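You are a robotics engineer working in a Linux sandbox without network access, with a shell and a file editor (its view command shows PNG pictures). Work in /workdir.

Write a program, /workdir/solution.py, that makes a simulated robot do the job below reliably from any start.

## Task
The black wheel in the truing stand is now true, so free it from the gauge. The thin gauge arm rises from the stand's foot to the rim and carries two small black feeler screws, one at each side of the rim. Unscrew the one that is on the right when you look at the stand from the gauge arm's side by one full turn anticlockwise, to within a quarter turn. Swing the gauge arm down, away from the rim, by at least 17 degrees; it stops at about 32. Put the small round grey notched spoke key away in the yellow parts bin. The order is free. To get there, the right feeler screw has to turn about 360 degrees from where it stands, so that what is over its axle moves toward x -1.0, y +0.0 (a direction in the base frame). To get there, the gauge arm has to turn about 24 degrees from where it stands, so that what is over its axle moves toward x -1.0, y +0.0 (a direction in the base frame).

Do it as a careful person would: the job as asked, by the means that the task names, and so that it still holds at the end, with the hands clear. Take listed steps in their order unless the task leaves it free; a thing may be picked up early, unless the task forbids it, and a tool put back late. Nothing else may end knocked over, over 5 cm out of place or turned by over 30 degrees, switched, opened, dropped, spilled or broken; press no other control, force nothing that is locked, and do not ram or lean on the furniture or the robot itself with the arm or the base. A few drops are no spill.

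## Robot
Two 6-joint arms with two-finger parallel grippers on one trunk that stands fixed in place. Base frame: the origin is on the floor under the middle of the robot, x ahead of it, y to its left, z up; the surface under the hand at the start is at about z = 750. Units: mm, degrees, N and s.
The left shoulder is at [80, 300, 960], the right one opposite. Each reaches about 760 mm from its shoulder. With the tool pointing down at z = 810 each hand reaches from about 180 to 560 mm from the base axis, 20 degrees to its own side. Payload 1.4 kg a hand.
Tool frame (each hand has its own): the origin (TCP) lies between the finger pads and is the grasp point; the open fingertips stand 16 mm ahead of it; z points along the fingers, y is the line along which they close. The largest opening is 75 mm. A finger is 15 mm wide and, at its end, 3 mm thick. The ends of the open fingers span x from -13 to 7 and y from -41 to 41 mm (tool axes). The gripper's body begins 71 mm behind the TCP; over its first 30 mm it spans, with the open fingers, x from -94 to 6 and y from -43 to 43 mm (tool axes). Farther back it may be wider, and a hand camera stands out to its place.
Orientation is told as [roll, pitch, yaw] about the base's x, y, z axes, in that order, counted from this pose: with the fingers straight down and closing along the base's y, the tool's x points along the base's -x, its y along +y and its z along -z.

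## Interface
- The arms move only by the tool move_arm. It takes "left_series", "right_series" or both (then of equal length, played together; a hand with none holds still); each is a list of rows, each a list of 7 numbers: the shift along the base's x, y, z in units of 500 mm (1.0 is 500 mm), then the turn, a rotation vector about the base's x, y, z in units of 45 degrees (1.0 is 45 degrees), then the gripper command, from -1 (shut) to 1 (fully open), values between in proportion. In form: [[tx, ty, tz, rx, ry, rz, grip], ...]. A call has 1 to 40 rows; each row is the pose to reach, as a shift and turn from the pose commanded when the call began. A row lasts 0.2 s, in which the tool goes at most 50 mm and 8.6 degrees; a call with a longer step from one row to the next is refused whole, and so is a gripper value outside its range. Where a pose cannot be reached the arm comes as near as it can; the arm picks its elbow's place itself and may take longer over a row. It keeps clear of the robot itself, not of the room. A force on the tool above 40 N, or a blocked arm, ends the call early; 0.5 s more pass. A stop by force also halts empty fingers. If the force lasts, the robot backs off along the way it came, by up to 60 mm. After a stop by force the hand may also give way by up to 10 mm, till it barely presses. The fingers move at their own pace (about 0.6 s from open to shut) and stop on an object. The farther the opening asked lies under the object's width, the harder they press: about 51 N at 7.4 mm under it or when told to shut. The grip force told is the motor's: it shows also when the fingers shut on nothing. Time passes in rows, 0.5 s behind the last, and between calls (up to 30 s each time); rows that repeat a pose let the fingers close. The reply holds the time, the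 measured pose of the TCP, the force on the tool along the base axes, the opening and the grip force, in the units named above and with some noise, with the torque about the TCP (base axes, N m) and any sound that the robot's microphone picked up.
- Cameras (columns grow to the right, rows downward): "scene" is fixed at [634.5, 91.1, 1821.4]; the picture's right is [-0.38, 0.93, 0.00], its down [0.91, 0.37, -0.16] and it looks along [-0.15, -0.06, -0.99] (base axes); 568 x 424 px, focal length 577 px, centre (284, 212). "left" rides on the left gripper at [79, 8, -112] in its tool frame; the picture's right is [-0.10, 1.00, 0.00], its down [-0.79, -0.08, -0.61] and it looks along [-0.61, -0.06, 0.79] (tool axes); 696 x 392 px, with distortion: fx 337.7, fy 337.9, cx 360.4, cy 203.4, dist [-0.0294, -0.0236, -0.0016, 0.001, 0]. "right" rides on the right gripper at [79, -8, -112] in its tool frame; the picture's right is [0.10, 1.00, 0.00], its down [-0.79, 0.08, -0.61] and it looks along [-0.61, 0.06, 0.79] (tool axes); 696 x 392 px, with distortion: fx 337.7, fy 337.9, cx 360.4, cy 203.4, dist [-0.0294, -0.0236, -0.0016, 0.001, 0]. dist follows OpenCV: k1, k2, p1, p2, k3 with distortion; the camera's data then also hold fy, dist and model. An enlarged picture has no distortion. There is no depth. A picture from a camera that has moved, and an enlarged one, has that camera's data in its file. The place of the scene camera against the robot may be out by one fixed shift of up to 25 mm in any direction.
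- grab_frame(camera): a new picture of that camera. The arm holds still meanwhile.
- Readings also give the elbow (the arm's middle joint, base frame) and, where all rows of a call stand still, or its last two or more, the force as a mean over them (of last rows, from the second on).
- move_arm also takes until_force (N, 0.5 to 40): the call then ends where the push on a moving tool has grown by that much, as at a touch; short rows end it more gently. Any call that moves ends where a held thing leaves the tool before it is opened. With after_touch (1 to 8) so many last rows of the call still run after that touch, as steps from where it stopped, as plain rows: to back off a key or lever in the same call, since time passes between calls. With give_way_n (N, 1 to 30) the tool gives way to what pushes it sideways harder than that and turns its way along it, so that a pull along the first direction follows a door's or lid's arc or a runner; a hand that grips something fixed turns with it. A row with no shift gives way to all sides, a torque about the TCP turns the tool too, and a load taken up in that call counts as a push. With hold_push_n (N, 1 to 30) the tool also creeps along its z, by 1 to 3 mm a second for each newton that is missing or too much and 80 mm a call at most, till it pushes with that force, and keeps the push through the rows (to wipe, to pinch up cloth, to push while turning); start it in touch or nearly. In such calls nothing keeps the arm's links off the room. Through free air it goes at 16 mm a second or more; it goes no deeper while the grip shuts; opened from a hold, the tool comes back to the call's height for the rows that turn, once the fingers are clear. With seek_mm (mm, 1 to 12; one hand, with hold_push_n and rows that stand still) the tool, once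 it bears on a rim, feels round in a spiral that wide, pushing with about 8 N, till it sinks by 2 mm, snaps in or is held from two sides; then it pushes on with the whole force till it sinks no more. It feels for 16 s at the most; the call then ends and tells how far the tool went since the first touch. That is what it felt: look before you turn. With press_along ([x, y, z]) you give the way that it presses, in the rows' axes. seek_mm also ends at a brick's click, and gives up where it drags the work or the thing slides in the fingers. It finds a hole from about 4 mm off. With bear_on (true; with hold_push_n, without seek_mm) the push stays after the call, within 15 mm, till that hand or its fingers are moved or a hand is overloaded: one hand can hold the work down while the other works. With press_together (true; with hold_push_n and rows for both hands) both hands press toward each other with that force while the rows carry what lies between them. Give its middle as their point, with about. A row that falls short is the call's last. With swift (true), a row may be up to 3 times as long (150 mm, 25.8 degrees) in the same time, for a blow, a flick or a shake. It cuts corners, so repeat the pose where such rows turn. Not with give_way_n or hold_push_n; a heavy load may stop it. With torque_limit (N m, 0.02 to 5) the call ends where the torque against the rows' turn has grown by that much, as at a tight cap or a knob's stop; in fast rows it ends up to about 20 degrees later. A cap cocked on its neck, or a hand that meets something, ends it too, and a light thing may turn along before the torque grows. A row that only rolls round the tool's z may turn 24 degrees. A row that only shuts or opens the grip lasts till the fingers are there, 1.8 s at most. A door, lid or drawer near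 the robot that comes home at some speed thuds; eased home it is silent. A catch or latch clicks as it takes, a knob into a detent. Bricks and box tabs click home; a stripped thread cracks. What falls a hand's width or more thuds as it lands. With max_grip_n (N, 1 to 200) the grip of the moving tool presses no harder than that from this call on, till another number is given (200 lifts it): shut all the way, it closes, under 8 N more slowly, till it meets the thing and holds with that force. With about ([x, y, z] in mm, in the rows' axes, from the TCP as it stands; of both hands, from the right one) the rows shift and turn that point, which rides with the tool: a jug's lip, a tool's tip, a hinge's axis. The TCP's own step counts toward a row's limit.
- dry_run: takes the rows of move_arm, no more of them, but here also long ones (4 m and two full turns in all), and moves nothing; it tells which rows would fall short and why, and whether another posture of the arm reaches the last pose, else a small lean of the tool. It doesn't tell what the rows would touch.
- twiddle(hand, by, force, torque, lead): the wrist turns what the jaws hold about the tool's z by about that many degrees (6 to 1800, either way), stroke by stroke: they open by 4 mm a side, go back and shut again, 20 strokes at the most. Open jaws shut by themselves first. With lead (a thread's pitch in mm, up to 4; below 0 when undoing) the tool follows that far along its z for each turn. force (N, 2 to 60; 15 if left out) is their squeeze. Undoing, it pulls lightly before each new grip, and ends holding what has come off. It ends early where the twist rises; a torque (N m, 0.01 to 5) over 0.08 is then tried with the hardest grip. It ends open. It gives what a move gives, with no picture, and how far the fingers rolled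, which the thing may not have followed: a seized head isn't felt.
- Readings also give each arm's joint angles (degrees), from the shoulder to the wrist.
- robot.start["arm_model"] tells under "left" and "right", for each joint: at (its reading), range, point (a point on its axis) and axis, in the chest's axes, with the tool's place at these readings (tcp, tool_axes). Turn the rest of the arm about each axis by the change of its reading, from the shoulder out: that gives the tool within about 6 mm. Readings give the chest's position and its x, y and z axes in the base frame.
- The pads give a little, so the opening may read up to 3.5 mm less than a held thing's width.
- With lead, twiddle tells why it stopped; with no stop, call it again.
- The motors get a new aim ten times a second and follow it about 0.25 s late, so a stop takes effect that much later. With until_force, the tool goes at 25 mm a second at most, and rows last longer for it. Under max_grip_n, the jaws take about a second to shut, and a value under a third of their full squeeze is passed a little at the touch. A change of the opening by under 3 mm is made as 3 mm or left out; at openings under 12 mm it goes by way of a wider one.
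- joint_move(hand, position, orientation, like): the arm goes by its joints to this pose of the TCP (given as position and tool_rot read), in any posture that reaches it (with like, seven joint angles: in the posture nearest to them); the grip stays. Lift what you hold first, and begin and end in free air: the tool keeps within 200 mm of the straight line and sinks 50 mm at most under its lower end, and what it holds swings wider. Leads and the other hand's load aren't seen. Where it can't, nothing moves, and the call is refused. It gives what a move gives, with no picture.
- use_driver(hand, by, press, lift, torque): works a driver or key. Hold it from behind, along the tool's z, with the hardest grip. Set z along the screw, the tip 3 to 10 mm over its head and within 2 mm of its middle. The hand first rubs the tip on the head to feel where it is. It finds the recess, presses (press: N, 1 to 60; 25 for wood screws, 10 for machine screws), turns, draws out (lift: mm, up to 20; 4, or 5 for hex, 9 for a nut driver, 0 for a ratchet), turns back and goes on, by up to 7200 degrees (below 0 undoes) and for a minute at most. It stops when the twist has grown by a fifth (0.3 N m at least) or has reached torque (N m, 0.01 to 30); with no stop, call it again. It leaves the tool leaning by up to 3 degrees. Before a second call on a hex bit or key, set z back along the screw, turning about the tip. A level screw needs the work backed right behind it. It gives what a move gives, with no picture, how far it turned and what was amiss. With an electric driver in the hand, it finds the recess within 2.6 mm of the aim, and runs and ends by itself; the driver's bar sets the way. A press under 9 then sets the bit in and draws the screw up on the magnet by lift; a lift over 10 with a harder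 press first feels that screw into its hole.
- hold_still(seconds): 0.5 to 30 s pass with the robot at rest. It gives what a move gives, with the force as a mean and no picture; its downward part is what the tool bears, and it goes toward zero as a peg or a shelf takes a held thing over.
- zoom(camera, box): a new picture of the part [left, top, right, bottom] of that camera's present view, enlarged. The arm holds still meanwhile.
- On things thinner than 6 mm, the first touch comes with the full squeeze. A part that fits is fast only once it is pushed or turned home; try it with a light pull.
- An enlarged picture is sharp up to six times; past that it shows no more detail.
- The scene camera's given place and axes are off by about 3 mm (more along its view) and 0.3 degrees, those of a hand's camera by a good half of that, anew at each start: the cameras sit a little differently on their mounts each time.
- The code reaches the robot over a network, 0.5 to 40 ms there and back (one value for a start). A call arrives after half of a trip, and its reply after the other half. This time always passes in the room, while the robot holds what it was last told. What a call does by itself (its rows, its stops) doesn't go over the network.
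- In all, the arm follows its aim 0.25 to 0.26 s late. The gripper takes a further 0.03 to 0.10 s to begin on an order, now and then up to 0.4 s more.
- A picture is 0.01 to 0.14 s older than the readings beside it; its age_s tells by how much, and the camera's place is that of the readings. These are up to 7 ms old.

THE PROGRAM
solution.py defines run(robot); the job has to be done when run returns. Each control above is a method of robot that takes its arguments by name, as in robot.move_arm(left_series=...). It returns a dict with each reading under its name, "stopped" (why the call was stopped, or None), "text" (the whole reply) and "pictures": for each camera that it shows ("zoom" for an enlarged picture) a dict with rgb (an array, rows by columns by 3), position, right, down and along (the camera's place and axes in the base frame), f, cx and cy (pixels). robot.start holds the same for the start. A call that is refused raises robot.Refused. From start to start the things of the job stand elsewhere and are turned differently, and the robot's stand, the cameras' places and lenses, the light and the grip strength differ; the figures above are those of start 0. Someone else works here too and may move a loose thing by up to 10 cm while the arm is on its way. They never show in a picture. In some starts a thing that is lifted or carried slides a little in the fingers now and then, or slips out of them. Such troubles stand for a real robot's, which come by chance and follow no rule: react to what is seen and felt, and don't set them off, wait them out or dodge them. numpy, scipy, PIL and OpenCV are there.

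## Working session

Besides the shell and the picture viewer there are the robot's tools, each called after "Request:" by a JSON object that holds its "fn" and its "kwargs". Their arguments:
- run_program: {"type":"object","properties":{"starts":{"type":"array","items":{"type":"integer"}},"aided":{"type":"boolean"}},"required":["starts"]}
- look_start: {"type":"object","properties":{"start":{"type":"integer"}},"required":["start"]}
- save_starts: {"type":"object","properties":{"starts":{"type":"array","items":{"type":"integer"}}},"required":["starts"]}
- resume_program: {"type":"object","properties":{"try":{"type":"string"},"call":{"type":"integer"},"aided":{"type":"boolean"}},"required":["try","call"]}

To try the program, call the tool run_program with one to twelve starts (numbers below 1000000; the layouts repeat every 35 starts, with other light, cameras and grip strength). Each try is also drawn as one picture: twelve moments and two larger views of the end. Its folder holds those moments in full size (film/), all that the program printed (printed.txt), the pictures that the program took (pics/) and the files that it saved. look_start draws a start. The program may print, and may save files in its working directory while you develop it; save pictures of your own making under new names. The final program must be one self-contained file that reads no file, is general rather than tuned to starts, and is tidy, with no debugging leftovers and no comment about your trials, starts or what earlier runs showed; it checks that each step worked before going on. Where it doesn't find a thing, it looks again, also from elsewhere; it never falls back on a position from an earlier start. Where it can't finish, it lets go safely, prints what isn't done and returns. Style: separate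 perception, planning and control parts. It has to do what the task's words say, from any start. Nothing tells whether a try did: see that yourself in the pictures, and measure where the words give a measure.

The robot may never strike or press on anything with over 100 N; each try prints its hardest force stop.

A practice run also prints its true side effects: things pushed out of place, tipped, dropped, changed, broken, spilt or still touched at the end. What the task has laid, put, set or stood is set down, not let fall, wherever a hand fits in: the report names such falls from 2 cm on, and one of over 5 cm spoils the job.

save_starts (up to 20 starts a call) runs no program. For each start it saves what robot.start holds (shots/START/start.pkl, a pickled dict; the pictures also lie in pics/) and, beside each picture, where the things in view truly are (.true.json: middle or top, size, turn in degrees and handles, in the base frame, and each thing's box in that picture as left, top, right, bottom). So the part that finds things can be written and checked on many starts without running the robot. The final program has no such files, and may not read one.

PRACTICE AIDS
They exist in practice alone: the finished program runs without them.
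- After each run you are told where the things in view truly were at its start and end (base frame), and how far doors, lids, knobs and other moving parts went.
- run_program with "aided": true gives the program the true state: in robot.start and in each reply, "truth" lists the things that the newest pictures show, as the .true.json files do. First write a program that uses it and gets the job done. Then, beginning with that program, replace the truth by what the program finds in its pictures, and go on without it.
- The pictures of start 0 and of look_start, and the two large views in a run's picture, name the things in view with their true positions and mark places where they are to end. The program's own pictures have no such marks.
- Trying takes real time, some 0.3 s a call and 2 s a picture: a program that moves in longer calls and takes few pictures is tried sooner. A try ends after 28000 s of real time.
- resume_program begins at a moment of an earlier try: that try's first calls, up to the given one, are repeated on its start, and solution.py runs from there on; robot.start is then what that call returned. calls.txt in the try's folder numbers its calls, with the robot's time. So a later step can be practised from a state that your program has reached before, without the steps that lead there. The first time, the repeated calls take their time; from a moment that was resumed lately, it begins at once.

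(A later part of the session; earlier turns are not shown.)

```bash
cd /workdir/dev; cat p0_head.py p1_models.py
```

```text
"""Free a trued wheel from its gauge and put the spoke key away.

Parts: geometry helpers, models of the things, perception (outline fits in camera pictures),
planning (arm kinematics and clearances), control (compliant arm motion) and the job itself.
Units are mm and degrees, and everything is in the base frame unless it says otherwise.
"""
from collections import namedtuple
from contextlib import suppress
from functools import cached_property, partial
from itertools import compress, product
from operator import attrgetter

import cv2
import numpy as np
from scipy.ndimage import binary_propagation, distance_transform_edt, map_coordinates, maximum_filter
from scipy.optimize import differential_evolution, least_squares
from scipy.spatial import cKDTree
from scipy.spatial.transform import Rotation


class Trouble(Exception):
    """A step could not be done."""


# ======================================================================================
# Geometry
# ======================================================================================

X, Y, Z = np.eye(3)
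TOOL_DOWN = np.diag([-1.0, 1.0, -1.0])
RANDOM = np.random.default_rng(0)


def unit(v):
    return np.asarray(v, float) / np.linalg.norm(v)


def turn(axis, degrees=1.0):
    """Rotation matrix of the rotation vector axis * degrees; a stack of them for an array of angles."""
    return Rotation.from_rotvec(np.multiply.outer(degrees, axis), degrees=True).as_matrix()


def turn_vector(matrix):
    return Rotation.from_matrix(matrix).as_rotvec(degrees=True)


def heading(v):
    return np.degrees(np.arctan2(v[..., 1], v[..., 0]))


def evolve(merit, spread, scales, count):
    """The vector of highest merit(candidates, scale), bred from random ones in rounds of finer and finer scale."""
    candidates = RANDOM.normal(size=(count, len(spread))) * spread
    for scale in scales:
        best = candidates[np.argsort(-merit(candidates, scale))[:count // 30]]
        a, b, c = best[RANDOM.integers(0, len(best), (3, count))]
        candidates = a + (b - c) * RANDOM.normal(size=(count, 1)) / 2
        candidates += RANDOM.normal(size=a.shape) * spread * scale / 60
        candidates[:len(best)] = best
    return candidates[0]


class Pose(namedtuple("Pose", "position axes")):
    """A rigid frame; the columns of axes are its x, y and z."""

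    @classmethod
    def stack(cls, poses):
        return cls(*map(np.array, zip(*poses)))

    def to_base(self, points):
        return self.position + np.asarray(points, float) @ self.axes.T

    def each_to_base(self, points):
        """For a stack of poses, the points as [pose, point, xyz]."""
        return self.position[:, None] + points @ self.axes.transpose(0, 2, 1)

    def to_local(self, points):
        return (np.asarray(points, float) - self.position) @ self.axes

    def shifted(self, shift):
        return Pose(self.position + shift, self.axes)

    def backed(self, distance):
        return self.shifted(-distance * self.axes[:, 2])

    def turned(self, centre, rotation):
        return Pose(centre + rotation @ (self.position - centre), rotation @ self.axes)

    def toward(self, other, part):
        rotation = turn(turn_vector(other.axes @ self.axes.T), part)
        return Pose(self.position + part * (other.position - self.position), rotation @ self.axes)

    def gap(self, other):
        """Distance and angle to another pose."""
        return (np.linalg.norm(other.position - self.position),
                np.linalg.norm(turn_vector(other.axes @ self.axes.T)))


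class Shape:
    """A body made of convex pieces, each given by its corners."""

    def __init__(self, pieces):
        ends = np.cumsum([len(piece) for piece in pieces])
        self.corners = np.vstack(pieces).astype(float)
        self.spans = list(zip(np.r_[0, ends[:-1]], ends))


class Solid:
    """The distance, up to FAR, from a body that is given by points which fill it."""

    FAR = 40.0

    def __init__(self, points, spacing):
        self.spacing, self.origin = spacing, points.min(axis=0) - self.FAR
        counts = np.ceil((np.ptp(points, axis=0) + 2 * self.FAR) / spacing).astype(int) + 1
        nodes = self.origin + spacing * np.moveaxis(np.indices(counts), 0, -1)
        self.field = np.minimum(cKDTree(points).query(nodes, distance_upper_bound=self.FAR)[0], self.FAR)

    def distance(self, points):
        at = np.moveaxis(points - self.origin, -1, 0) / self.spacing
        return map_coordinates(self.field, at, order=1, cval=self.FAR)


def block(xs, ys, zs):
    return np.array(list(product(xs, ys, zs)), float)


def lattice(xs, ys, zs, spacing):
    """Points that fill a box."""
    return block(*(np.linspace(min(ends), max(ends), int(np.ceil(np.ptp(ends) / spacing)) + 1)
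                   for ends in (xs, ys, zs)))


def lathe(profile, count=24):
    """Points of a (radius, y) profile swept round the y axis, as [angle, point, xyz]."""
    radius, y = np.array(profile, float).T
    angle = np.linspace(0, 2 * np.pi, count, endpoint=False)[:, None]
    return np.stack(np.broadcast_arrays(radius * np.cos(angle), y, radius * np.sin(angle)), axis=-1)


def tube(radius, zs, count=14):
    """Points on circles round the z axis."""
    return lathe([(radius, z) for z in zs], count).reshape(-1, 3)[:, [0, 2, 1]]


def round_piece(profile):
    return lathe(profile).reshape(-1, 3)


def ring_pieces(profile, count):
    sections = lathe(profile, count)
    return list(np.concatenate([sections, np.roll(sections, 1, axis=0)], axis=1))


def rod_piece(start, end, radius):
    along = unit(end - start)
    across = unit(np.cross(along, Y))
    circle = lathe([(radius, 0)], 12)[:, 0] @ np.array([across, along, np.cross(across, along)])
    return np.vstack([start + circle, end + circle])


# ======================================================================================
# Models of the things
# ======================================================================================

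TABLE_Z = 750.0

# The stand's frame: origin on the gauge arm's hinge, y along the hinge to the left, x toward the wheel's far side.
HINGE_HEIGHT = 89.0
STAND_LEAN = 2.9
SCREW_AXIS = np.array([-174.5, 0.0, 183.6])
WHEEL_CENTRE = np.array([18.0, 0.0, 260.0])
KNOB_OFFSET = 49.0
KNOB_DIAMETER = 22.0
KNOB_PROFILE = [(9.1, 44.7), (10.85, 46.5), (10.85, 51.6), (9.1, 53.4)]
BOSS_PROFILE = [(6.4, 30.3), (6.4, 37.6)]
STEM_PROFILE = [(2.7, 24.6), (2.7, 46.0)]
ROD_BENDS = {-1: np.array([[-174.5, -34.0, 183.6], [-176.9, -34.2, 142.7], [-67.5, -29.8, 13.2], [0.0, -27.3, 0.0]]),
             1: np.array([[-174.5, 34.0, 183.6], [-176.9, 34.2, 142.7], [-67.5, 54.5, 13.2], [0.0, 57.7, 0.0]])}
ROD_RADIUS = 2.3
RIM_PROFILE = np.array([(209.2, 16.1), (200.6, 13.9), (197.5, 10.9), (197.5, -1), (198.0, -1), (209.2, 14.1)])
RIM_RADIUS = 203.0

KEY_RADIUS, KEY_BORE, KEY_HEIGHT = 17.5, 11.3, 7.0

# The bin's frame: origin in the middle of its underside, y along it from the low front to the back.
BIN_SIDE, BIN_END, BIN_TAPER = 74.5, 116.7, 0.035
BIN_FLOOR, BIN_FRONT_HEIGHT, BIN_HEIGHT = 4.0, 69.0, 125.0

FULL_OPENING, FINGERTIP = 75.0, 16.0
CAMERA_ON_TOOL = np.array([79.0, 0.0, -112.0])

# The links behind the hand, each with its origin at its far joint and x along it; a motor stands out from the wrist.
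WRIST_POINTS = np.vstack([tube(33, range(38, 99, 15)), tube(17, [98], 6),
                          lathe(list(product([33], range(-40, 41, 20))), 12).reshape(-1, 3) - 74 * X])
FOREARM_POINTS = tube(38, range(-150, -20, 25), 10)[:, ::-1]


def gauge_pieces(side):
    screw = [round_piece(profile) * [1, side, 1] + SCREW_AXIS for profile in (KNOB_PROFILE, BOSS_PROFILE, STEM_PROFILE)]
    return screw + [rod_piece(a, b, ROD_RADIUS) for a, b in zip(ROD_BENDS[side], ROD_BENDS[side][1:])]


def rim_pieces():
    return [piece + WHEEL_CENTRE for side in (-1, 1) for piece in ring_pieces(RIM_PROFILE * [1, side], 72)]


def hand_pieces(width, holding=False):
    """The fingers, the gripper's body and what it holds, in the tool frame."""
    def finger(side):
        sections = [block(xs, side * (width / 2 + np.array(ys)), [z])
                    for xs, ys, z in (((-6, 7), (0, 3), 16), ((-75, 7), (2, 31), -64))]
        return np.vstack(sections)
    reach = max(45, width / 2 + 31)
    held = [block((-20, 20), (-width / 2, width / 2), (2, 24))] if holding else []
    return [finger(-1), finger(1), block((-94, 7), (-reach, reach), (-100, -62))] + held


def hand_points(width):
    """Points on the hand with its motors and camera, in the tool frame."""
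    fingers = [lattice((back, 6), [side * (width / 2 + 3 + depth / 4)], [FINGERTIP - depth], 12)
               for depth, back in zip(range(0, 91, 10), (-6, -14, -22, -31, -40, -49, -60, -75, -94, -94))
               for side in (-1, 1)]
    body = lattice((-94, 6), (-43, 43), (-104, -71), 12)
    body = body[np.isin(body[:, 0], (-94, 6)) | np.isin(body[:, 1], (-43, 43))]
    motors = tube(30, range(-195, -105, 15)) - 44 * X
    stalk = lattice((-14, 75), (-13, 13), [-113], 13)
    camera = lattice((-10, 10), (-18, 18), (-24, 0), 12) @ turn(Y, 37) + CAMERA_ON_TOOL
    return np.vstack(fingers + [body, motors, stalk, camera])


def gauge_solid():
    rods = [np.linspace(a, b, 25) for bends in ROD_BENDS.values() for a, b in zip(bends, bends[1:])]
    return Solid(np.vstack(rods + [lattice((-11, 11), (-54, 54), (-11, 11), 6) + SCREW_AXIS]), 6)


def stand_solid():
    wheel = lathe(list(product(range(30, 211, 12), (-16, 0, 16))), 130).reshape(-1, 3) + WHEEL_CENTRE
    uprights = lattice((-15, 50), (-180, 180), (60, 310), 12)
    board = lattice((-105, 180), (-35, 160), (-85, -62), 8)
    return Solid(np.vstack([wheel, uprights, board]), 8)


def tapered(points):
    """Points of an upright bin, drawn in toward its floor."""
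    shrink = 1 - BIN_TAPER * (1 - points[:, 2:] / BIN_HEIGHT)
    return np.hstack([points[:, :2] * shrink, points[:, 2:]])


class Stand(namedtuple("Stand", "pose swing backed", defaults=(0.0, 0.0))):
    """The truing stand: its gauge arm is swing degrees down from the rim, its right screw backed out by so many mm."""

    GAUGE = gauge_pieces(-1) + gauge_pieces(1)
    shape = Shape(GAUGE + rim_pieces())
    SCREW_PIECES = [0, 1, 2, 6, 7, 8]
    FRAME_SOLID, GAUGE_SOLID = stand_solid(), gauge_solid()

    @classmethod
    def upright(cls, screw_xy, yaw):
        axes = turn(Z, yaw) @ turn(X, STAND_LEAN)
        return cls(Pose(np.r_[screw_xy - (axes @ SCREW_AXIS)[:2], TABLE_Z + HINGE_HEIGHT], axes))

    @property
    def gauge(self):
        return Pose(self.pose.position, self.pose.axes @ turn(-Y, self.swing))

    @property
    def axis(self):
        return self.pose.axes[:, 1]

    @property
    def knob(self):
        """Middle of the right feeler screw's knob."""
        return self.gauge.to_base(SCREW_AXIS - (KNOB_OFFSET + self.backed) * Y)

    anchor = knob

    def corners(self):
        split = self.shape.spans[len(self.GAUGE)][0]
        gauge = self.shape.corners[:split].copy()
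        gauge[:self.shape.spans[0][1], 1] -= self.backed
        return np.vstack([self.gauge.to_base(gauge), self.pose.to_base(self.shape.corners[split:])])

    def swing_between(self, first, second):
        """By how much the gauge arm swings down when a point of it goes from one place to another."""
        x, _, z = self.pose.to_local([first, second]).T
        return float(np.degrees(np.diff(np.arctan2(-x, z)))[0])

    def distance(self, points):
        return np.minimum(self.FRAME_SOLID.distance(self.pose.to_local(points)),
                          self.GAUGE_SOLID.distance(self.gauge.to_local(points)))

    def adjusted(self, change):
        """The stand shifted and turned about the knob; the last two entries add to swing and backed."""
        pose = self.pose.turned(self.pose.position, turn(self.axis, change[6]))
        pose = pose.turned(self.knob, turn(change[3:6])).shifted(change[:3])
        return Stand(pose, self.swing + change[6], self.backed + change[7])


class Loose(namedtuple("Loose", "pose contents", defaults=(np.zeros((0, 3)),))):
    """A rigid thing whose frame has its origin in the middle of its underside; contents are points in that frame."""

    @classmethod
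    def at(cls, xy, yaw=0.0, z=TABLE_Z):
        return cls(Pose(np.r_[xy[:2], z], turn(Z, yaw)))

    @property
    def anchor(self):
        return self.pose.position

    @property
    def yaw(self):
        return heading(self.pose.axes[:, 0])

    def corners(self):
        return self.pose.to_base(self.shape.corners)

    def adjusted(self, change):
        return self._replace(pose=self.pose.turned(self.anchor, turn(change[3:6])).shifted(change[:3]))


class Key(Loose):
    """The spoke key. Its shape is its top face alone, as its bright sides mirror whatever it lies on."""

    FLOOR = 0.0
    shape = Shape([piece[:, [0, 2, 1]] for piece in
                   ring_pieces([(KEY_BORE, KEY_HEIGHT), (KEY_RADIUS, KEY_HEIGHT)], 48)])


class Fingertips(Loose):
    """The ends of the fully open fingers; the frame is the tool's."""

    TIP = np.vstack([block((-5.5, 5.5), (37.9, 40.5), [16]), block([-26.6], (37.5, 40.5), [-10]),
                     block([6.1], (37.5, 44.6), [-10])])
    ROOTS = block((5, 7), (-70, 70), (-60, -4))
    shape = Shape([TIP, TIP * [1, -1, 1]])


class BinMouth(Loose):
    """A funnel from the bin's rim to the middle of its floor; from above, its outline is that of the bin's inside."""

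    RIM = np.array([[-BIN_SIDE, -BIN_END, BIN_FRONT_HEIGHT], [-BIN_SIDE, -BIN_END, BIN_HEIGHT],
                    [-BIN_SIDE, BIN_END, BIN_HEIGHT], [BIN_SIDE, BIN_END, BIN_HEIGHT],
                    [BIN_SIDE, -BIN_END, BIN_HEIGHT], [BIN_SIDE, -BIN_END, BIN_FRONT_HEIGHT]])
    shape = Shape([np.vstack([tapered(edge), np.zeros(3)]) for edge in (RIM[:3], RIM[2:4], RIM[3:], RIM[[0, 5]])])


class Bin(Loose):
    FLOOR = BIN_FLOOR
    TUB = (-BIN_SIDE, BIN_SIDE), (-BIN_END, BIN_END), (0, BIN_FRONT_HEIGHT)
    FRONT = (-BIN_SIDE, BIN_SIDE), (-BIN_END, 5 - BIN_END), (0, BIN_FRONT_HEIGHT)
    LIP = (-BIN_SIDE, BIN_SIDE), (BIN_END - 13, BIN_END), (BIN_HEIGHT - 15, BIN_HEIGHT)
    HIGH_WALLS = [((side * BIN_SIDE, side * (BIN_SIDE - thickness)), ys, (0, BIN_HEIGHT)) for side in (-1, 1)
                  for thickness, ys in ((3, (-BIN_END, BIN_END)), (10, (-BIN_END, 3 - BIN_END)))]
    HIGH_WALLS.append(((-BIN_SIDE, BIN_SIDE), (BIN_END - 3, BIN_END), (0, BIN_HEIGHT)))
    shape = Shape([tapered(block(*box)) for box in [TUB] + HIGH_WALLS])
    SOLID = Solid(tapered(np.vstack([lattice(*box, 3) for box in HIGH_WALLS + [FRONT, LIP]])), 3)

    def distance(self, points):
        return self.SOLID.distance(self.pose.to_local(points))

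    def reversed(self):
        return Bin(Pose(self.anchor, self.pose.axes @ turn(Z, 180)), self.contents * [-1, -1, 1])

    def encloses(self, points):
        x, y, _ = self.pose.to_local(points).T
        return (np.abs(x) < BIN_SIDE - 8) & (np.abs(y) < BIN_END - 12)
```

```bash
cd /workdir/dev; cat p2_vision.py
```

```text
# ======================================================================================
# Perception
# ======================================================================================

class View:
    """A picture with its pinhole camera; hidden marks where the robot's own hand is in the way."""

    def __init__(self, picture):
        left, _, right = np.linalg.svd(np.column_stack([picture[name] for name in ("right", "down", "along")]))
        self.pose = Pose(np.array(picture["position"], float), left @ right)
        self.focal = picture["f"]
        self.centre = np.array([picture["cx"], picture["cy"]]) - 0.5
        self.rgb = np.asarray(picture["rgb"], np.float32)
        self.size = np.array(self.rgb.shape[1::-1])
        self.hidden = np.zeros(self.rgb.shape[:2], np.uint8)

    def hide(self, pieces):
        for piece in pieces:
            hull = cv2.convexHull(np.round(np.clip(self.project(piece), -3e4, 3e4)).astype(np.int32))
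            cv2.fillConvexPoly(self.hidden, hull, 1)
            cv2.polylines(self.hidden, [hull], True, 1, int(np.ceil(3 * self.scale(piece.mean(axis=0)))))

    def silhouette(self, thing):
        pixels = np.round(8 * np.clip(self.project(thing.corners()), -3e3, 3e3)).astype(np.int32)
        mask = np.zeros_like(self.hidden)
        for a, b in thing.shape.spans:
            cv2.fillConvexPoly(mask, cv2.convexHull(pixels[a:b]), 1, shift=3)
        return mask > self.hidden

    def project(self, points):
        local = self.pose.to_local(points)
        return self.centre + self.focal * local[..., :2] / np.maximum(local[..., 2:], 1)

    def ray(self, pixels):
        offsets = (np.asarray(pixels, float) - self.centre) / self.focal
        return offsets @ self.pose.axes[:, :2].T + self.pose.axes[:, 2]

    def at_height(self, pixels, z):
        ray = self.ray(pixels)
        return self.pose.position + ray * (z - self.pose.position[2]) / np.minimum(ray[..., 2:], -1e-3)

    def scale(self, point):
        """Pixels per mm at a point."""
        return self.focal / max(self.pose.to_local(point)[2], 40)

    def contains(self, pixels, margin=0):
        return np.all((pixels >= margin) & (pixels <= self.size - 1 - margin), axis=-1)

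    def nearest(self, image, pixels):
        at = np.clip(np.round(pixels), 0, self.size - 1).astype(int)
        return image[at[..., 1], at[..., 0]]

    def shows(self, points):
        pixels = self.project(points)
        return self.contains(pixels) & (self.nearest(self.hidden, pixels) == 0)

    def log_colours(self, blur):
        return np.log(cv2.GaussianBlur(self.rgb, (0, 0), blur) + 12).transpose(2, 0, 1)

    # Cues: images that are high on a thing and lower around it, whatever the exposure.
    @cached_property
    def dark(self):
        return -self.log_colours(0.8).mean(axis=0)

    @cached_property
    def grey(self):
        red, _, blue = self.log_colours(1.2)
        return 3 * (blue - red)

    @cached_property
    def yellow(self):
        red, green, blue = self.log_colours(0.8)
        return 2 * (green - blue) - 2 * np.abs(red - green)

    @cached_property
    def is_yellow(self):
        return (self.yellow > np.percentile(self.yellow, 15) + 0.6) & (self.hidden == 0)

    @cached_property
    def is_glare(self):
        """Where the picture is too bright to tell a colour."""
        green = cv2.GaussianBlur(self.rgb[..., 1], (0, 0), 0.8)
        return (green > 0.92 * green.max()) & ~self.is_yellow

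    @cached_property
    def yellow_patches(self):
        """Masks of the largest yellow patches, with their holes filled."""
        contours, _ = cv2.findContours(self.is_yellow.astype(np.uint8), cv2.RETR_EXTERNAL, cv2.CHAIN_APPROX_SIMPLE)
        return [cv2.drawContours(np.zeros_like(self.hidden), [contour], 0, 1, cv2.FILLED) > self.hidden
                for contour in sorted(contours, key=cv2.contourArea)[-4:]]


class Outline(namedtuple("Outline", "first second part piece pixels normals")):
    """Points on a thing's silhouette, each a part of the way from a first to a second corner."""

    def on(self, corners):
        return corners[..., self.first, :] * (1 - self.part) + corners[..., self.second, :] * self.part


Found = namedtuple("Found", "thing score")
score_of = attrgetter("score")
GOOD_FIT, SURE_FIT = 0.55, 0.72
GOOD_KEY, SURE_KEY = 0.62, 0.8
GOOD_COVER = 0.93
NUDGE = 0.01


def outline_of(view, thing, spacing):
    """Evenly spaced points on the visible silhouette of a thing."""
    corners = thing.corners()
    pixels = view.project(corners)
    depth = view.pose.to_local(corners)[:, 2]
    covered = view.hidden.copy()
    edges = [np.zeros((0, 3), int)]
    for piece, (a, b) in enumerate(thing.shape.spans):
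        own = pixels[a:b]
        if depth[a:b].min() < 20 or (own.max(axis=0) < 0).any() or (own.min(axis=0) > view.size).any():
            continue
        hull = a + cv2.convexHull(own.astype(np.float32), returnPoints=False)[:, 0]
        cv2.fillConvexPoly(covered, np.round(8 * pixels[hull]).astype(np.int32), 1, shift=3)
        edges.append(np.column_stack([hull, np.roll(hull, -1), np.full(len(hull), piece)]))
    edges = np.vstack(edges)
    sides = pixels[edges[:, 1]] - pixels[edges[:, 0]]
    lengths = np.linalg.norm(sides, axis=1)
    stations = np.arange(spacing / 2, lengths.sum() - 1e-6, spacing)
    index = np.searchsorted(np.cumsum(lengths), stations)
    part = 1 - (np.cumsum(lengths)[index] - stations) / lengths[index]
    first, second, piece = edges[index].T
    points = pixels[first] + part[:, None] * sides[index]
    normals = sides[index, ::-1] * [1, -1] / lengths[index, None]
    part = part * depth[first] / (part * depth[first] + (1 - part) * depth[second])
    keep = view.contains(points, 4) & (view.nearest(view.hidden, points) == 0)
    for distance in (2, 4):
        keep &= view.nearest(covered, points + distance * normals) == 0
    return Outline(first[keep], second[keep], part[keep, None], piece[keep], points[keep], normals[keep])


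def find_edges(view, cue, outline, reach):
    """For each outline point: the offset along its normal to the best falling edge, and that edge's weight."""
    span = 1 + int(reach / 8)
    steps = np.arange(-reach - span - 1, reach + span + 2)
    at = outline.pixels[:, None] + steps[:, None] * outline.normals[:, None]
    profile = map_coordinates(getattr(view, cue), [at[..., 1], at[..., 0]], order=1, mode="nearest")
    clear = view.nearest(view.hidden, at) == 0
    fall = (profile[:, :-2 * span] - profile[:, 2 * span:]) * clear[:, :-2 * span] * clear[:, 2 * span:]
    before, here, after = fall[:, :-2], fall[:, 1:-1], fall[:, 2:]
    offsets = steps[span + 1:-span - 1]
    merit = np.sqrt(np.clip(here, 0, 0.6)) * (here >= before) * (here >= after) * np.exp(-(offsets / reach) ** 2)
    best = np.arange(len(merit)), merit.argmax(axis=1)
    bend = np.minimum(before[best] - 2 * here[best] + after[best], -1e-6)
    offset = offsets[best[1]] + np.clip((before[best] - after[best]) / (2 * bend), -0.5, 0.5)
    return offset, np.clip(here[best] / 0.15, 0, 1) * (merit[best] > 0)


def agreement(views, cue, thing, pieces=None, tolerance=0.5):
    """The share of the thing's outline that lies on an edge in the pictures."""
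    hits = []
    for view in views:
        outline = outline_of(view, thing, 3)
        allowed = max(1.3, tolerance * view.scale(thing.anchor))
        offset, weight = find_edges(view, cue, outline, int(2 * allowed) + 2)
        hit = weight * (np.abs(offset) < allowed)
        hits.append(hit if pieces is None else hit[np.isin(outline.piece, pieces)])
    hits = np.concatenate(hits)
    return hits.sum() / max(len(hits), 25)


def nudged_corners(prior, change):
    return np.array([prior.adjusted(change + step).corners() for step in NUDGE * np.eye(len(change))])


def fit_outline(views, cue, prior, spread, reaches, start=None):
    """Adjust a thing till its outline lies on the pictures' edges.

    spread is the prior's uncertainty in each entry of the adjustment; reaches tells, for each round,
    how far in mm an edge is sought.
    """
    spread = np.asarray(spread, float)
    change = np.zeros(len(spread)) if start is None else np.array(start, float)
    for reach_mm in reaches:
        thing = prior.adjusted(change)
        nudged = nudged_corners(prior, change)
        matrix, vector = np.diag(spread ** -2), -change * spread ** -2
        for view in views:
            outline = outline_of(view, thing, 4)
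            reach = int(np.clip(reach_mm * view.scale(thing.anchor), 2, 40))
            offset, weight = find_edges(view, cue, outline, reach)
            weight *= 0.25 / (1 + (3 * offset / reach) ** 2) / max(1, reach / 4) ** 2
            slopes = ((view.project(outline.on(nudged)) - outline.pixels) * outline.normals).sum(axis=-1) / NUDGE
            matrix += (slopes * weight) @ slopes.T
            vector += (slopes * weight) @ offset
        change += np.linalg.solve(matrix, vector)
    return prior.adjusted(change)


def peaks(score, count, apart):
    """Indices of the highest local maxima of an array."""
    tops = np.argwhere((score == maximum_filter(score, apart, mode="nearest")) & (score > 0))
    return tops[np.argsort(-score[tuple(tops.T)])[:count]]


def search_outline(view, cue, prior, spread, blurs):
    """The adjustment that lays a thing's outline on blurred edges; the parts near its anchor count most."""
    outline = outline_of(view, prior, 4)
    if len(outline.pixels) < 10:
        return np.zeros(len(spread))
    points = outline.on(prior.corners())
    weights = np.cumsum(1 / (1 + (np.linalg.norm(points - prior.anchor, axis=1) / 30) ** 2) + 0.08)
    chosen = np.searchsorted(weights, np.linspace(0, weights[-1], 152)[1:-1])
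    slopes = (outline.on(nudged_corners(prior, np.zeros(len(spread)))) - points)[:, chosen] / NUDGE

    def merit(changes, blur):
        image = cv2.GaussianBlur(getattr(view, cue), (0, 0), blur)
        rise = np.stack(np.gradient(image)[::-1], axis=-1) * blur
        rise /= np.linalg.norm(rise, axis=-1, keepdims=True) + 0.25
        rise[view.hidden > 0] = 0
        rise[[0, -1]] = rise[:, [0, -1]] = 0
        pixels = view.project(points[chosen] + np.tensordot(changes, slopes, 1))
        fall = -(view.nearest(rise, pixels) * outline.normals[chosen]).sum(axis=-1)
        return fall.mean(axis=-1) - 0.003 * ((changes / spread) ** 2).sum(axis=1)

    return evolve(merit, spread, blurs, 1300)


def locate(view, cue, prior, spread, judge, sure):
    """The thing near a prior that judge scores best; searches widely and closely by turns until it is sure."""
    def attempt(start, extent, blurs):
        fit = fit_outline([view], cue, start, extent, (5, 4, 3, 2, 1.5, 1),
                          search_outline(view, cue, start, extent, blurs))
        return Found(fit, judge(fit))

    spread = np.asarray(spread, float)
    narrow = spread * np.where(np.arange(len(spread)) < 3, 0.4, 0.7)
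    best = Found(prior, 0.0)
    for blurs in ((12, 9, 7, 5, 4, 3), (8, 6, 5, 4, 3, 2), (5, 5, 4, 4, 3, 2), (12, 9, 7, 5, 4, 3)):
        best = max(best, attempt(prior, spread, blurs), key=score_of)
        best = max(best, attempt(best.thing, narrow, (5, 4, 4, 3, 2, 2)), key=score_of)
        if best.score > sure:
            break
    return best


def stand_guesses(view, count):
    """Places and headings of the stand, gauge arm up, at which the rim and knobs fall on thin dark things."""
    level = Stand.upright(np.zeros(2), 0.0)
    scale = view.scale(view.at_height(view.size / 2, level.knob[2])) if view.ray(view.size / 2)[2] < -0.7 else 1.0

    def thin(width):
        disc = cv2.getStructuringElement(cv2.MORPH_ELLIPSE, (2 * int(width * scale / 2) + 1,) * 2)
        image = np.clip(cv2.morphologyEx(view.dark, cv2.MORPH_TOPHAT, disc) / 0.7, 0, 1) - 0.45
        image[view.hidden > 0] = 0
        image[[0, -1]] = image[:, [0, -1]] = 0
        return image

    band = thin(75)
    rim = level.pose.to_base(lathe([(RIM_RADIUS, 0)], 60)[:, 0] + WHEEL_CENTRE)
    knobs = level.pose.to_base([SCREW_AXIS + offset * Y for offset in (-50, -34, 34, 50)])
    beside = np.vstack([knobs[[0, 3]] + shift for shift in (-26 * X, 26 * X)] + [knobs[[0, 3]] + [-22 * Y, 22 * Y]])
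    flanks = np.vstack([rim[rim[:, 2] > 1100] + offset * level.axis for offset in (-32, 32)])
    points = np.vstack([rim, knobs, beside, flanks])
    weights = np.r_[np.ones(len(rim)), [5, 3, 3, 5], np.full(len(beside), -1.5), np.full(len(flanks), -0.4)]
    xs, ys, yaws = np.arange(100, 900, 8.0), np.arange(-900, 900, 8.0), np.arange(-120, 121, 4.0)
    grid = np.stack(np.meshgrid(xs, ys, [0.0], indexing="ij"), axis=-1)[:, :, 0]
    likely = view.nearest(band, view.project(grid + level.knob[2] * Z)) > 0
    score = np.zeros((len(xs), len(ys), len(yaws)))
    for index, yaw in enumerate(yaws):
        pixels = view.project(grid[likely][:, None] + points @ turn(Z, yaw).T)
        score[likely, index] = view.nearest(band, pixels) @ weights
    return [Stand.upright(np.array([xs[i], ys[j]]), yaws[k]) for i, j, k in peaks(score, count, 9)]


def stand_score(views, stand):
    return (agreement(views, "dark", stand, Stand.SCREW_PIECES) + agreement(views, "dark", stand)) / 2


def stand_spread(shift, angles, swing):
    """The uncertainty of a stand that is off by about shift (mm), angles and swing (degrees)."""
    return np.r_[[shift] * 3, np.broadcast_to(angles, 3), swing, 0.5]


def stand_near(view, prior, spread):
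    return locate(view, "dark", prior, np.r_[spread[:-1], 0.01], lambda fit: stand_score([view], fit), SURE_FIT)


def fit_stand(camera, wide, prior, spread):
    """The stand near a prior, made exact with an enlarged picture of the knob."""
    rough, score = stand_near(wide, prior, spread)
    best = Found(rough, 0.0)
    if score < GOOD_FIT - 0.15 or not wide.shows(rough.knob):
        return best
    views = [wide, camera.enlarged(wide, rough.knob + 8 * rough.axis, 30)]
    sight = unit(rough.knob - wide.pose.position)
    for yaw, farther in product((0, -2, 2), (0, -spread[0], spread[0])):
        start = np.r_[farther * sight, yaw * Z, 0, 0]
        fine = fit_outline(views, "dark", rough, spread, (2, 1.5, 1, 0.7, 0.5), start)
        best = max(best, Found(fine, stand_score(views, fine)), key=score_of)
        if best.score > SURE_FIT:
            break
    return best


def find_stand(camera):
    """The stand, gauge arm up, anywhere in a camera's view."""
    whole = camera.view()
    best, spread = Found(None, GOOD_FIT), stand_spread(12, (camera.TILT, camera.TILT, 4), 0.05)
    for guess in stand_guesses(whole, 6):
        wide = camera.enlarged(whole, guess.pose.to_base(SCREW_AXIS + [70, 0, -40]), 190)
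        best = max(best, fit_stand(camera, wide, guess, spread), key=score_of)
        if best.score > SURE_FIT:
            break
    return best.thing and Stand.upright(best.thing.pose.to_base(SCREW_AXIS)[:2], heading(best.thing.axis) - 90)


def measure_swing(camera, stand):
    """How far the gauge arm is down; the stand's own figure where the camera can't tell."""
    view, spread = camera.view(), stand_spread(16, (camera.TILT, camera.TILT, 2), 6)
    for swing in (stand.swing, 0, 8, 16, 24, 32):
        seen, score = stand_near(view, stand._replace(swing=swing), spread)
        if score > SURE_FIT:
            return seen.swing
    return stand.swing


def bin_guesses(view):
    """Bins laid over the large yellow patches of a picture."""
    guesses = []
    for patch in view.yellow_patches:
        rim = view.at_height(np.argwhere(patch)[:, ::-1], TABLE_Z + BIN_HEIGHT - 30)[:, :2].astype(np.float32)
        centre, size, yaw = cv2.minAreaRect(rim)
        if min(size) > 60 and max(size) < 450:
            guesses += [Bin.at(centre, yaw + quarter) for quarter in (0, 90)]
    return guesses


def yellow_under(view, mask):
    """The yellow patches that lie largely within a mask, as one."""
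    within = [patch for patch in view.yellow_patches if (patch & mask).sum() > 0.3 * patch.sum()]
    return np.any([np.zeros_like(mask)] + within, axis=0)


def bin_score(view, parts_bin):
    """How well the bin and the yellow in a picture cover each other; its outer walls may look yellow or dull."""
    whole, inside = view.silhouette(parts_bin), view.silhouette(BinMouth(parts_bin.pose))
    patch = yellow_under(view, whole)
    return (patch & whole).sum() / max((patch | inside & ~view.is_glare).sum(), 1)


def outside_by(view, patch):
    """For each pixel, how far it lies outside a patch and the glare on it; below zero within its visible border."""
    outside = ~binary_propagation(patch, mask=patch | view.is_glare)
    return np.where(patch, 1.2 - distance_transform_edt(patch | view.hidden), distance_transform_edt(outside) + 0.2)


def fit_patch(view, distance, prior, spread, change):
    """Adjust the bin till its mouth lies within a patch and its outer walls reach to the patch's border."""
    def bodies(change):
        parts_bin = prior.adjusted(change)
        return BinMouth(parts_bin.pose), parts_bin

    def misfit(change, outlines, tolerance):
        pixels = (view.project(outline.on(body.corners())) for outline, body in zip(outlines, bodies(change)))
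        mouth, walls = (map_coordinates(distance, at.T[::-1], order=1, mode="nearest") for at in pixels)
        misses = np.r_[np.maximum(mouth, 0), np.minimum(walls, 0.15 * walls)] / tolerance
        return np.r_[np.sign(misses) * np.sqrt(np.log1p(misses ** 2)), 2 * change / spread]

    for tolerance in (8, 4, 2, 1):
        outlines = [outline_of(view, body, 5) for body in bodies(change)]
        change = least_squares(misfit, change, x_scale=spread, max_nfev=12, args=(outlines, tolerance)).x
    fit = prior.adjusted(change)
    return Found(fit, bin_score(view, fit) - 0.0007 * ((change / spread) ** 2).sum())


def fit_bin(view, prior, shift, angles, trust):
    """The bin near a prior; its low front is put at the other end where that scores more than trust better."""
    spread = np.r_[[shift] * 3, np.broadcast_to(angles, 3)]
    distance = outside_by(view, yellow_under(view, view.silhouette(prior)))
    starts = np.vstack([np.zeros(6), 0.6 * spread * RANDOM.normal(size=(5, 6))])
    same, turned_round = (max((fit_patch(view, distance, either, spread, start) for start in starts), key=score_of)
                          for either in (prior, prior.reversed()))
    return turned_round if turned_round.score > same.score + trust else same


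def find_bin(camera):
    """The bin anywhere in a camera's view, with what lies in it."""
    whole = camera.view()
    for guess in sorted(bin_guesses(whole), key=lambda guess: -bin_score(whole, guess))[:3]:
        view = camera.enlarged(whole, guess.anchor + 60 * Z, 180)
        seen, cover = fit_bin(view, guess, 16, (camera.TILT, camera.TILT, 6), 0.0)
        if cover > GOOD_COVER:
            return Bin.at(seen.anchor, seen.yaw)._replace(contents=bin_contents(view, seen))
    return None


def bin_contents(view, parts_bin):
    """Points of the bin's floor, in its frame, at which something other than the floor is seen."""
    local = lattice((-64, 64), (-100, 92), [BIN_FLOOR], 4)
    floor = parts_bin.pose.to_base(local)
    pixels = view.project(floor)
    seen = view.shows(floor) & parts_bin.encloses(view.at_height(pixels, parts_bin.anchor[2] + BIN_HEIGHT))
    return local[seen & ~view.nearest(view.is_yellow, pixels)]


def key_guesses(view, centre, radius, count):
    """Places within a radius of a point at which a grey ring of the key's size lies flat."""
    step = 1.5
    line = np.arange(-radius - 30, radius + 30, step)
    plane = np.stack(np.meshgrid(line, line, [0.0], indexing="ij"), axis=-1)[:, :, 0] + centre + KEY_HEIGHT * Z
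    pixels = view.project(plane).astype(np.float32)
    image = cv2.remap(view.grey, pixels[..., 0], pixels[..., 1], cv2.INTER_LINEAR, borderMode=cv2.BORDER_REPLICATE)
    xs, ys = np.meshgrid(*[np.arange(-18, 19) * step] * 2, indexing="ij")
    sector = (np.degrees(np.arctan2(ys, xs)) % 360) // 45

    def mean(inner, outer, index):
        kernel = (np.hypot(xs, ys) >= inner) & (np.hypot(xs, ys) <= outer) & (sector == index)
        return cv2.filter2D(image, -1, (kernel / kernel.sum()).astype(np.float32))

    contrast = np.sort([mean(12, 17, index) - np.maximum(mean(2, 9, index), mean(21, 26, index))
                        for index in range(8)], axis=0)
    score = (contrast[1:5].mean(axis=0) - 0.03) * view.shows(plane)
    return [Key.at(plane[i, j], z=centre[2]) for i, j in peaks(score, count, 15)]


def fit_key(view, guess, rise, tilt):
    """The key near a guess whose height is off by about rise (mm)."""
    key = fit_outline([view], "grey", guess, (rise + 4, rise + 4, rise, tilt, tilt, 0.01), (4, 3, 2, 1.5, 1, 1, 0.7))
    return Found(key, agreement([view], "grey", key, tolerance=0.8))


def key_near(camera, view, centre, radius, rise):
    """The best key within a radius of a point that is as high, to about rise, as what it lies on."""
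    best = Found(None, GOOD_KEY)
    for guess in key_guesses(view, centre, radius, 3):
        best = max(best, fit_key(camera.enlarged(view, guess.anchor, 32), guess, rise, camera.TILT), key=score_of)
        if best.score > SURE_KEY:
            break
    return best


def find_key(camera, first):
    """The key anywhere on the table in a camera's view, sought tile by tile from a first place outward."""
    whole = camera.view()
    tiles = lattice((200, 800), (-800, 800), [TABLE_Z], 200)
    best = Found(None, GOOD_KEY)
    for tile in sorted(tiles, key=lambda tile: np.linalg.norm(tile - first)):
        if best.score < SURE_KEY and whole.shows(tile + lattice((-80, 80), (-80, 80), [0], 80)).any():
            best = max(best, key_near(camera, camera.enlarged(whole, tile, 170), tile, 100, 8), key=score_of)
    return best.thing


def find_fingertips(view, tool):
    """Where the open fingers appear in the tool's frame, which is how far its camera is off."""
    view.hidden[:] = 0
    view.hide([tool.to_base(Fingertips.ROOTS)])
    tips = fit_outline([view], "dark", Fingertips(tool), (2, 2, 2, 0.01, 0.01, 0.01), (6, 5, 4, 3, 2, 1, 1))
    return tool.to_local(tips.anchor) if agreement([view], "dark", tips) > GOOD_FIT else np.zeros(3)
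```

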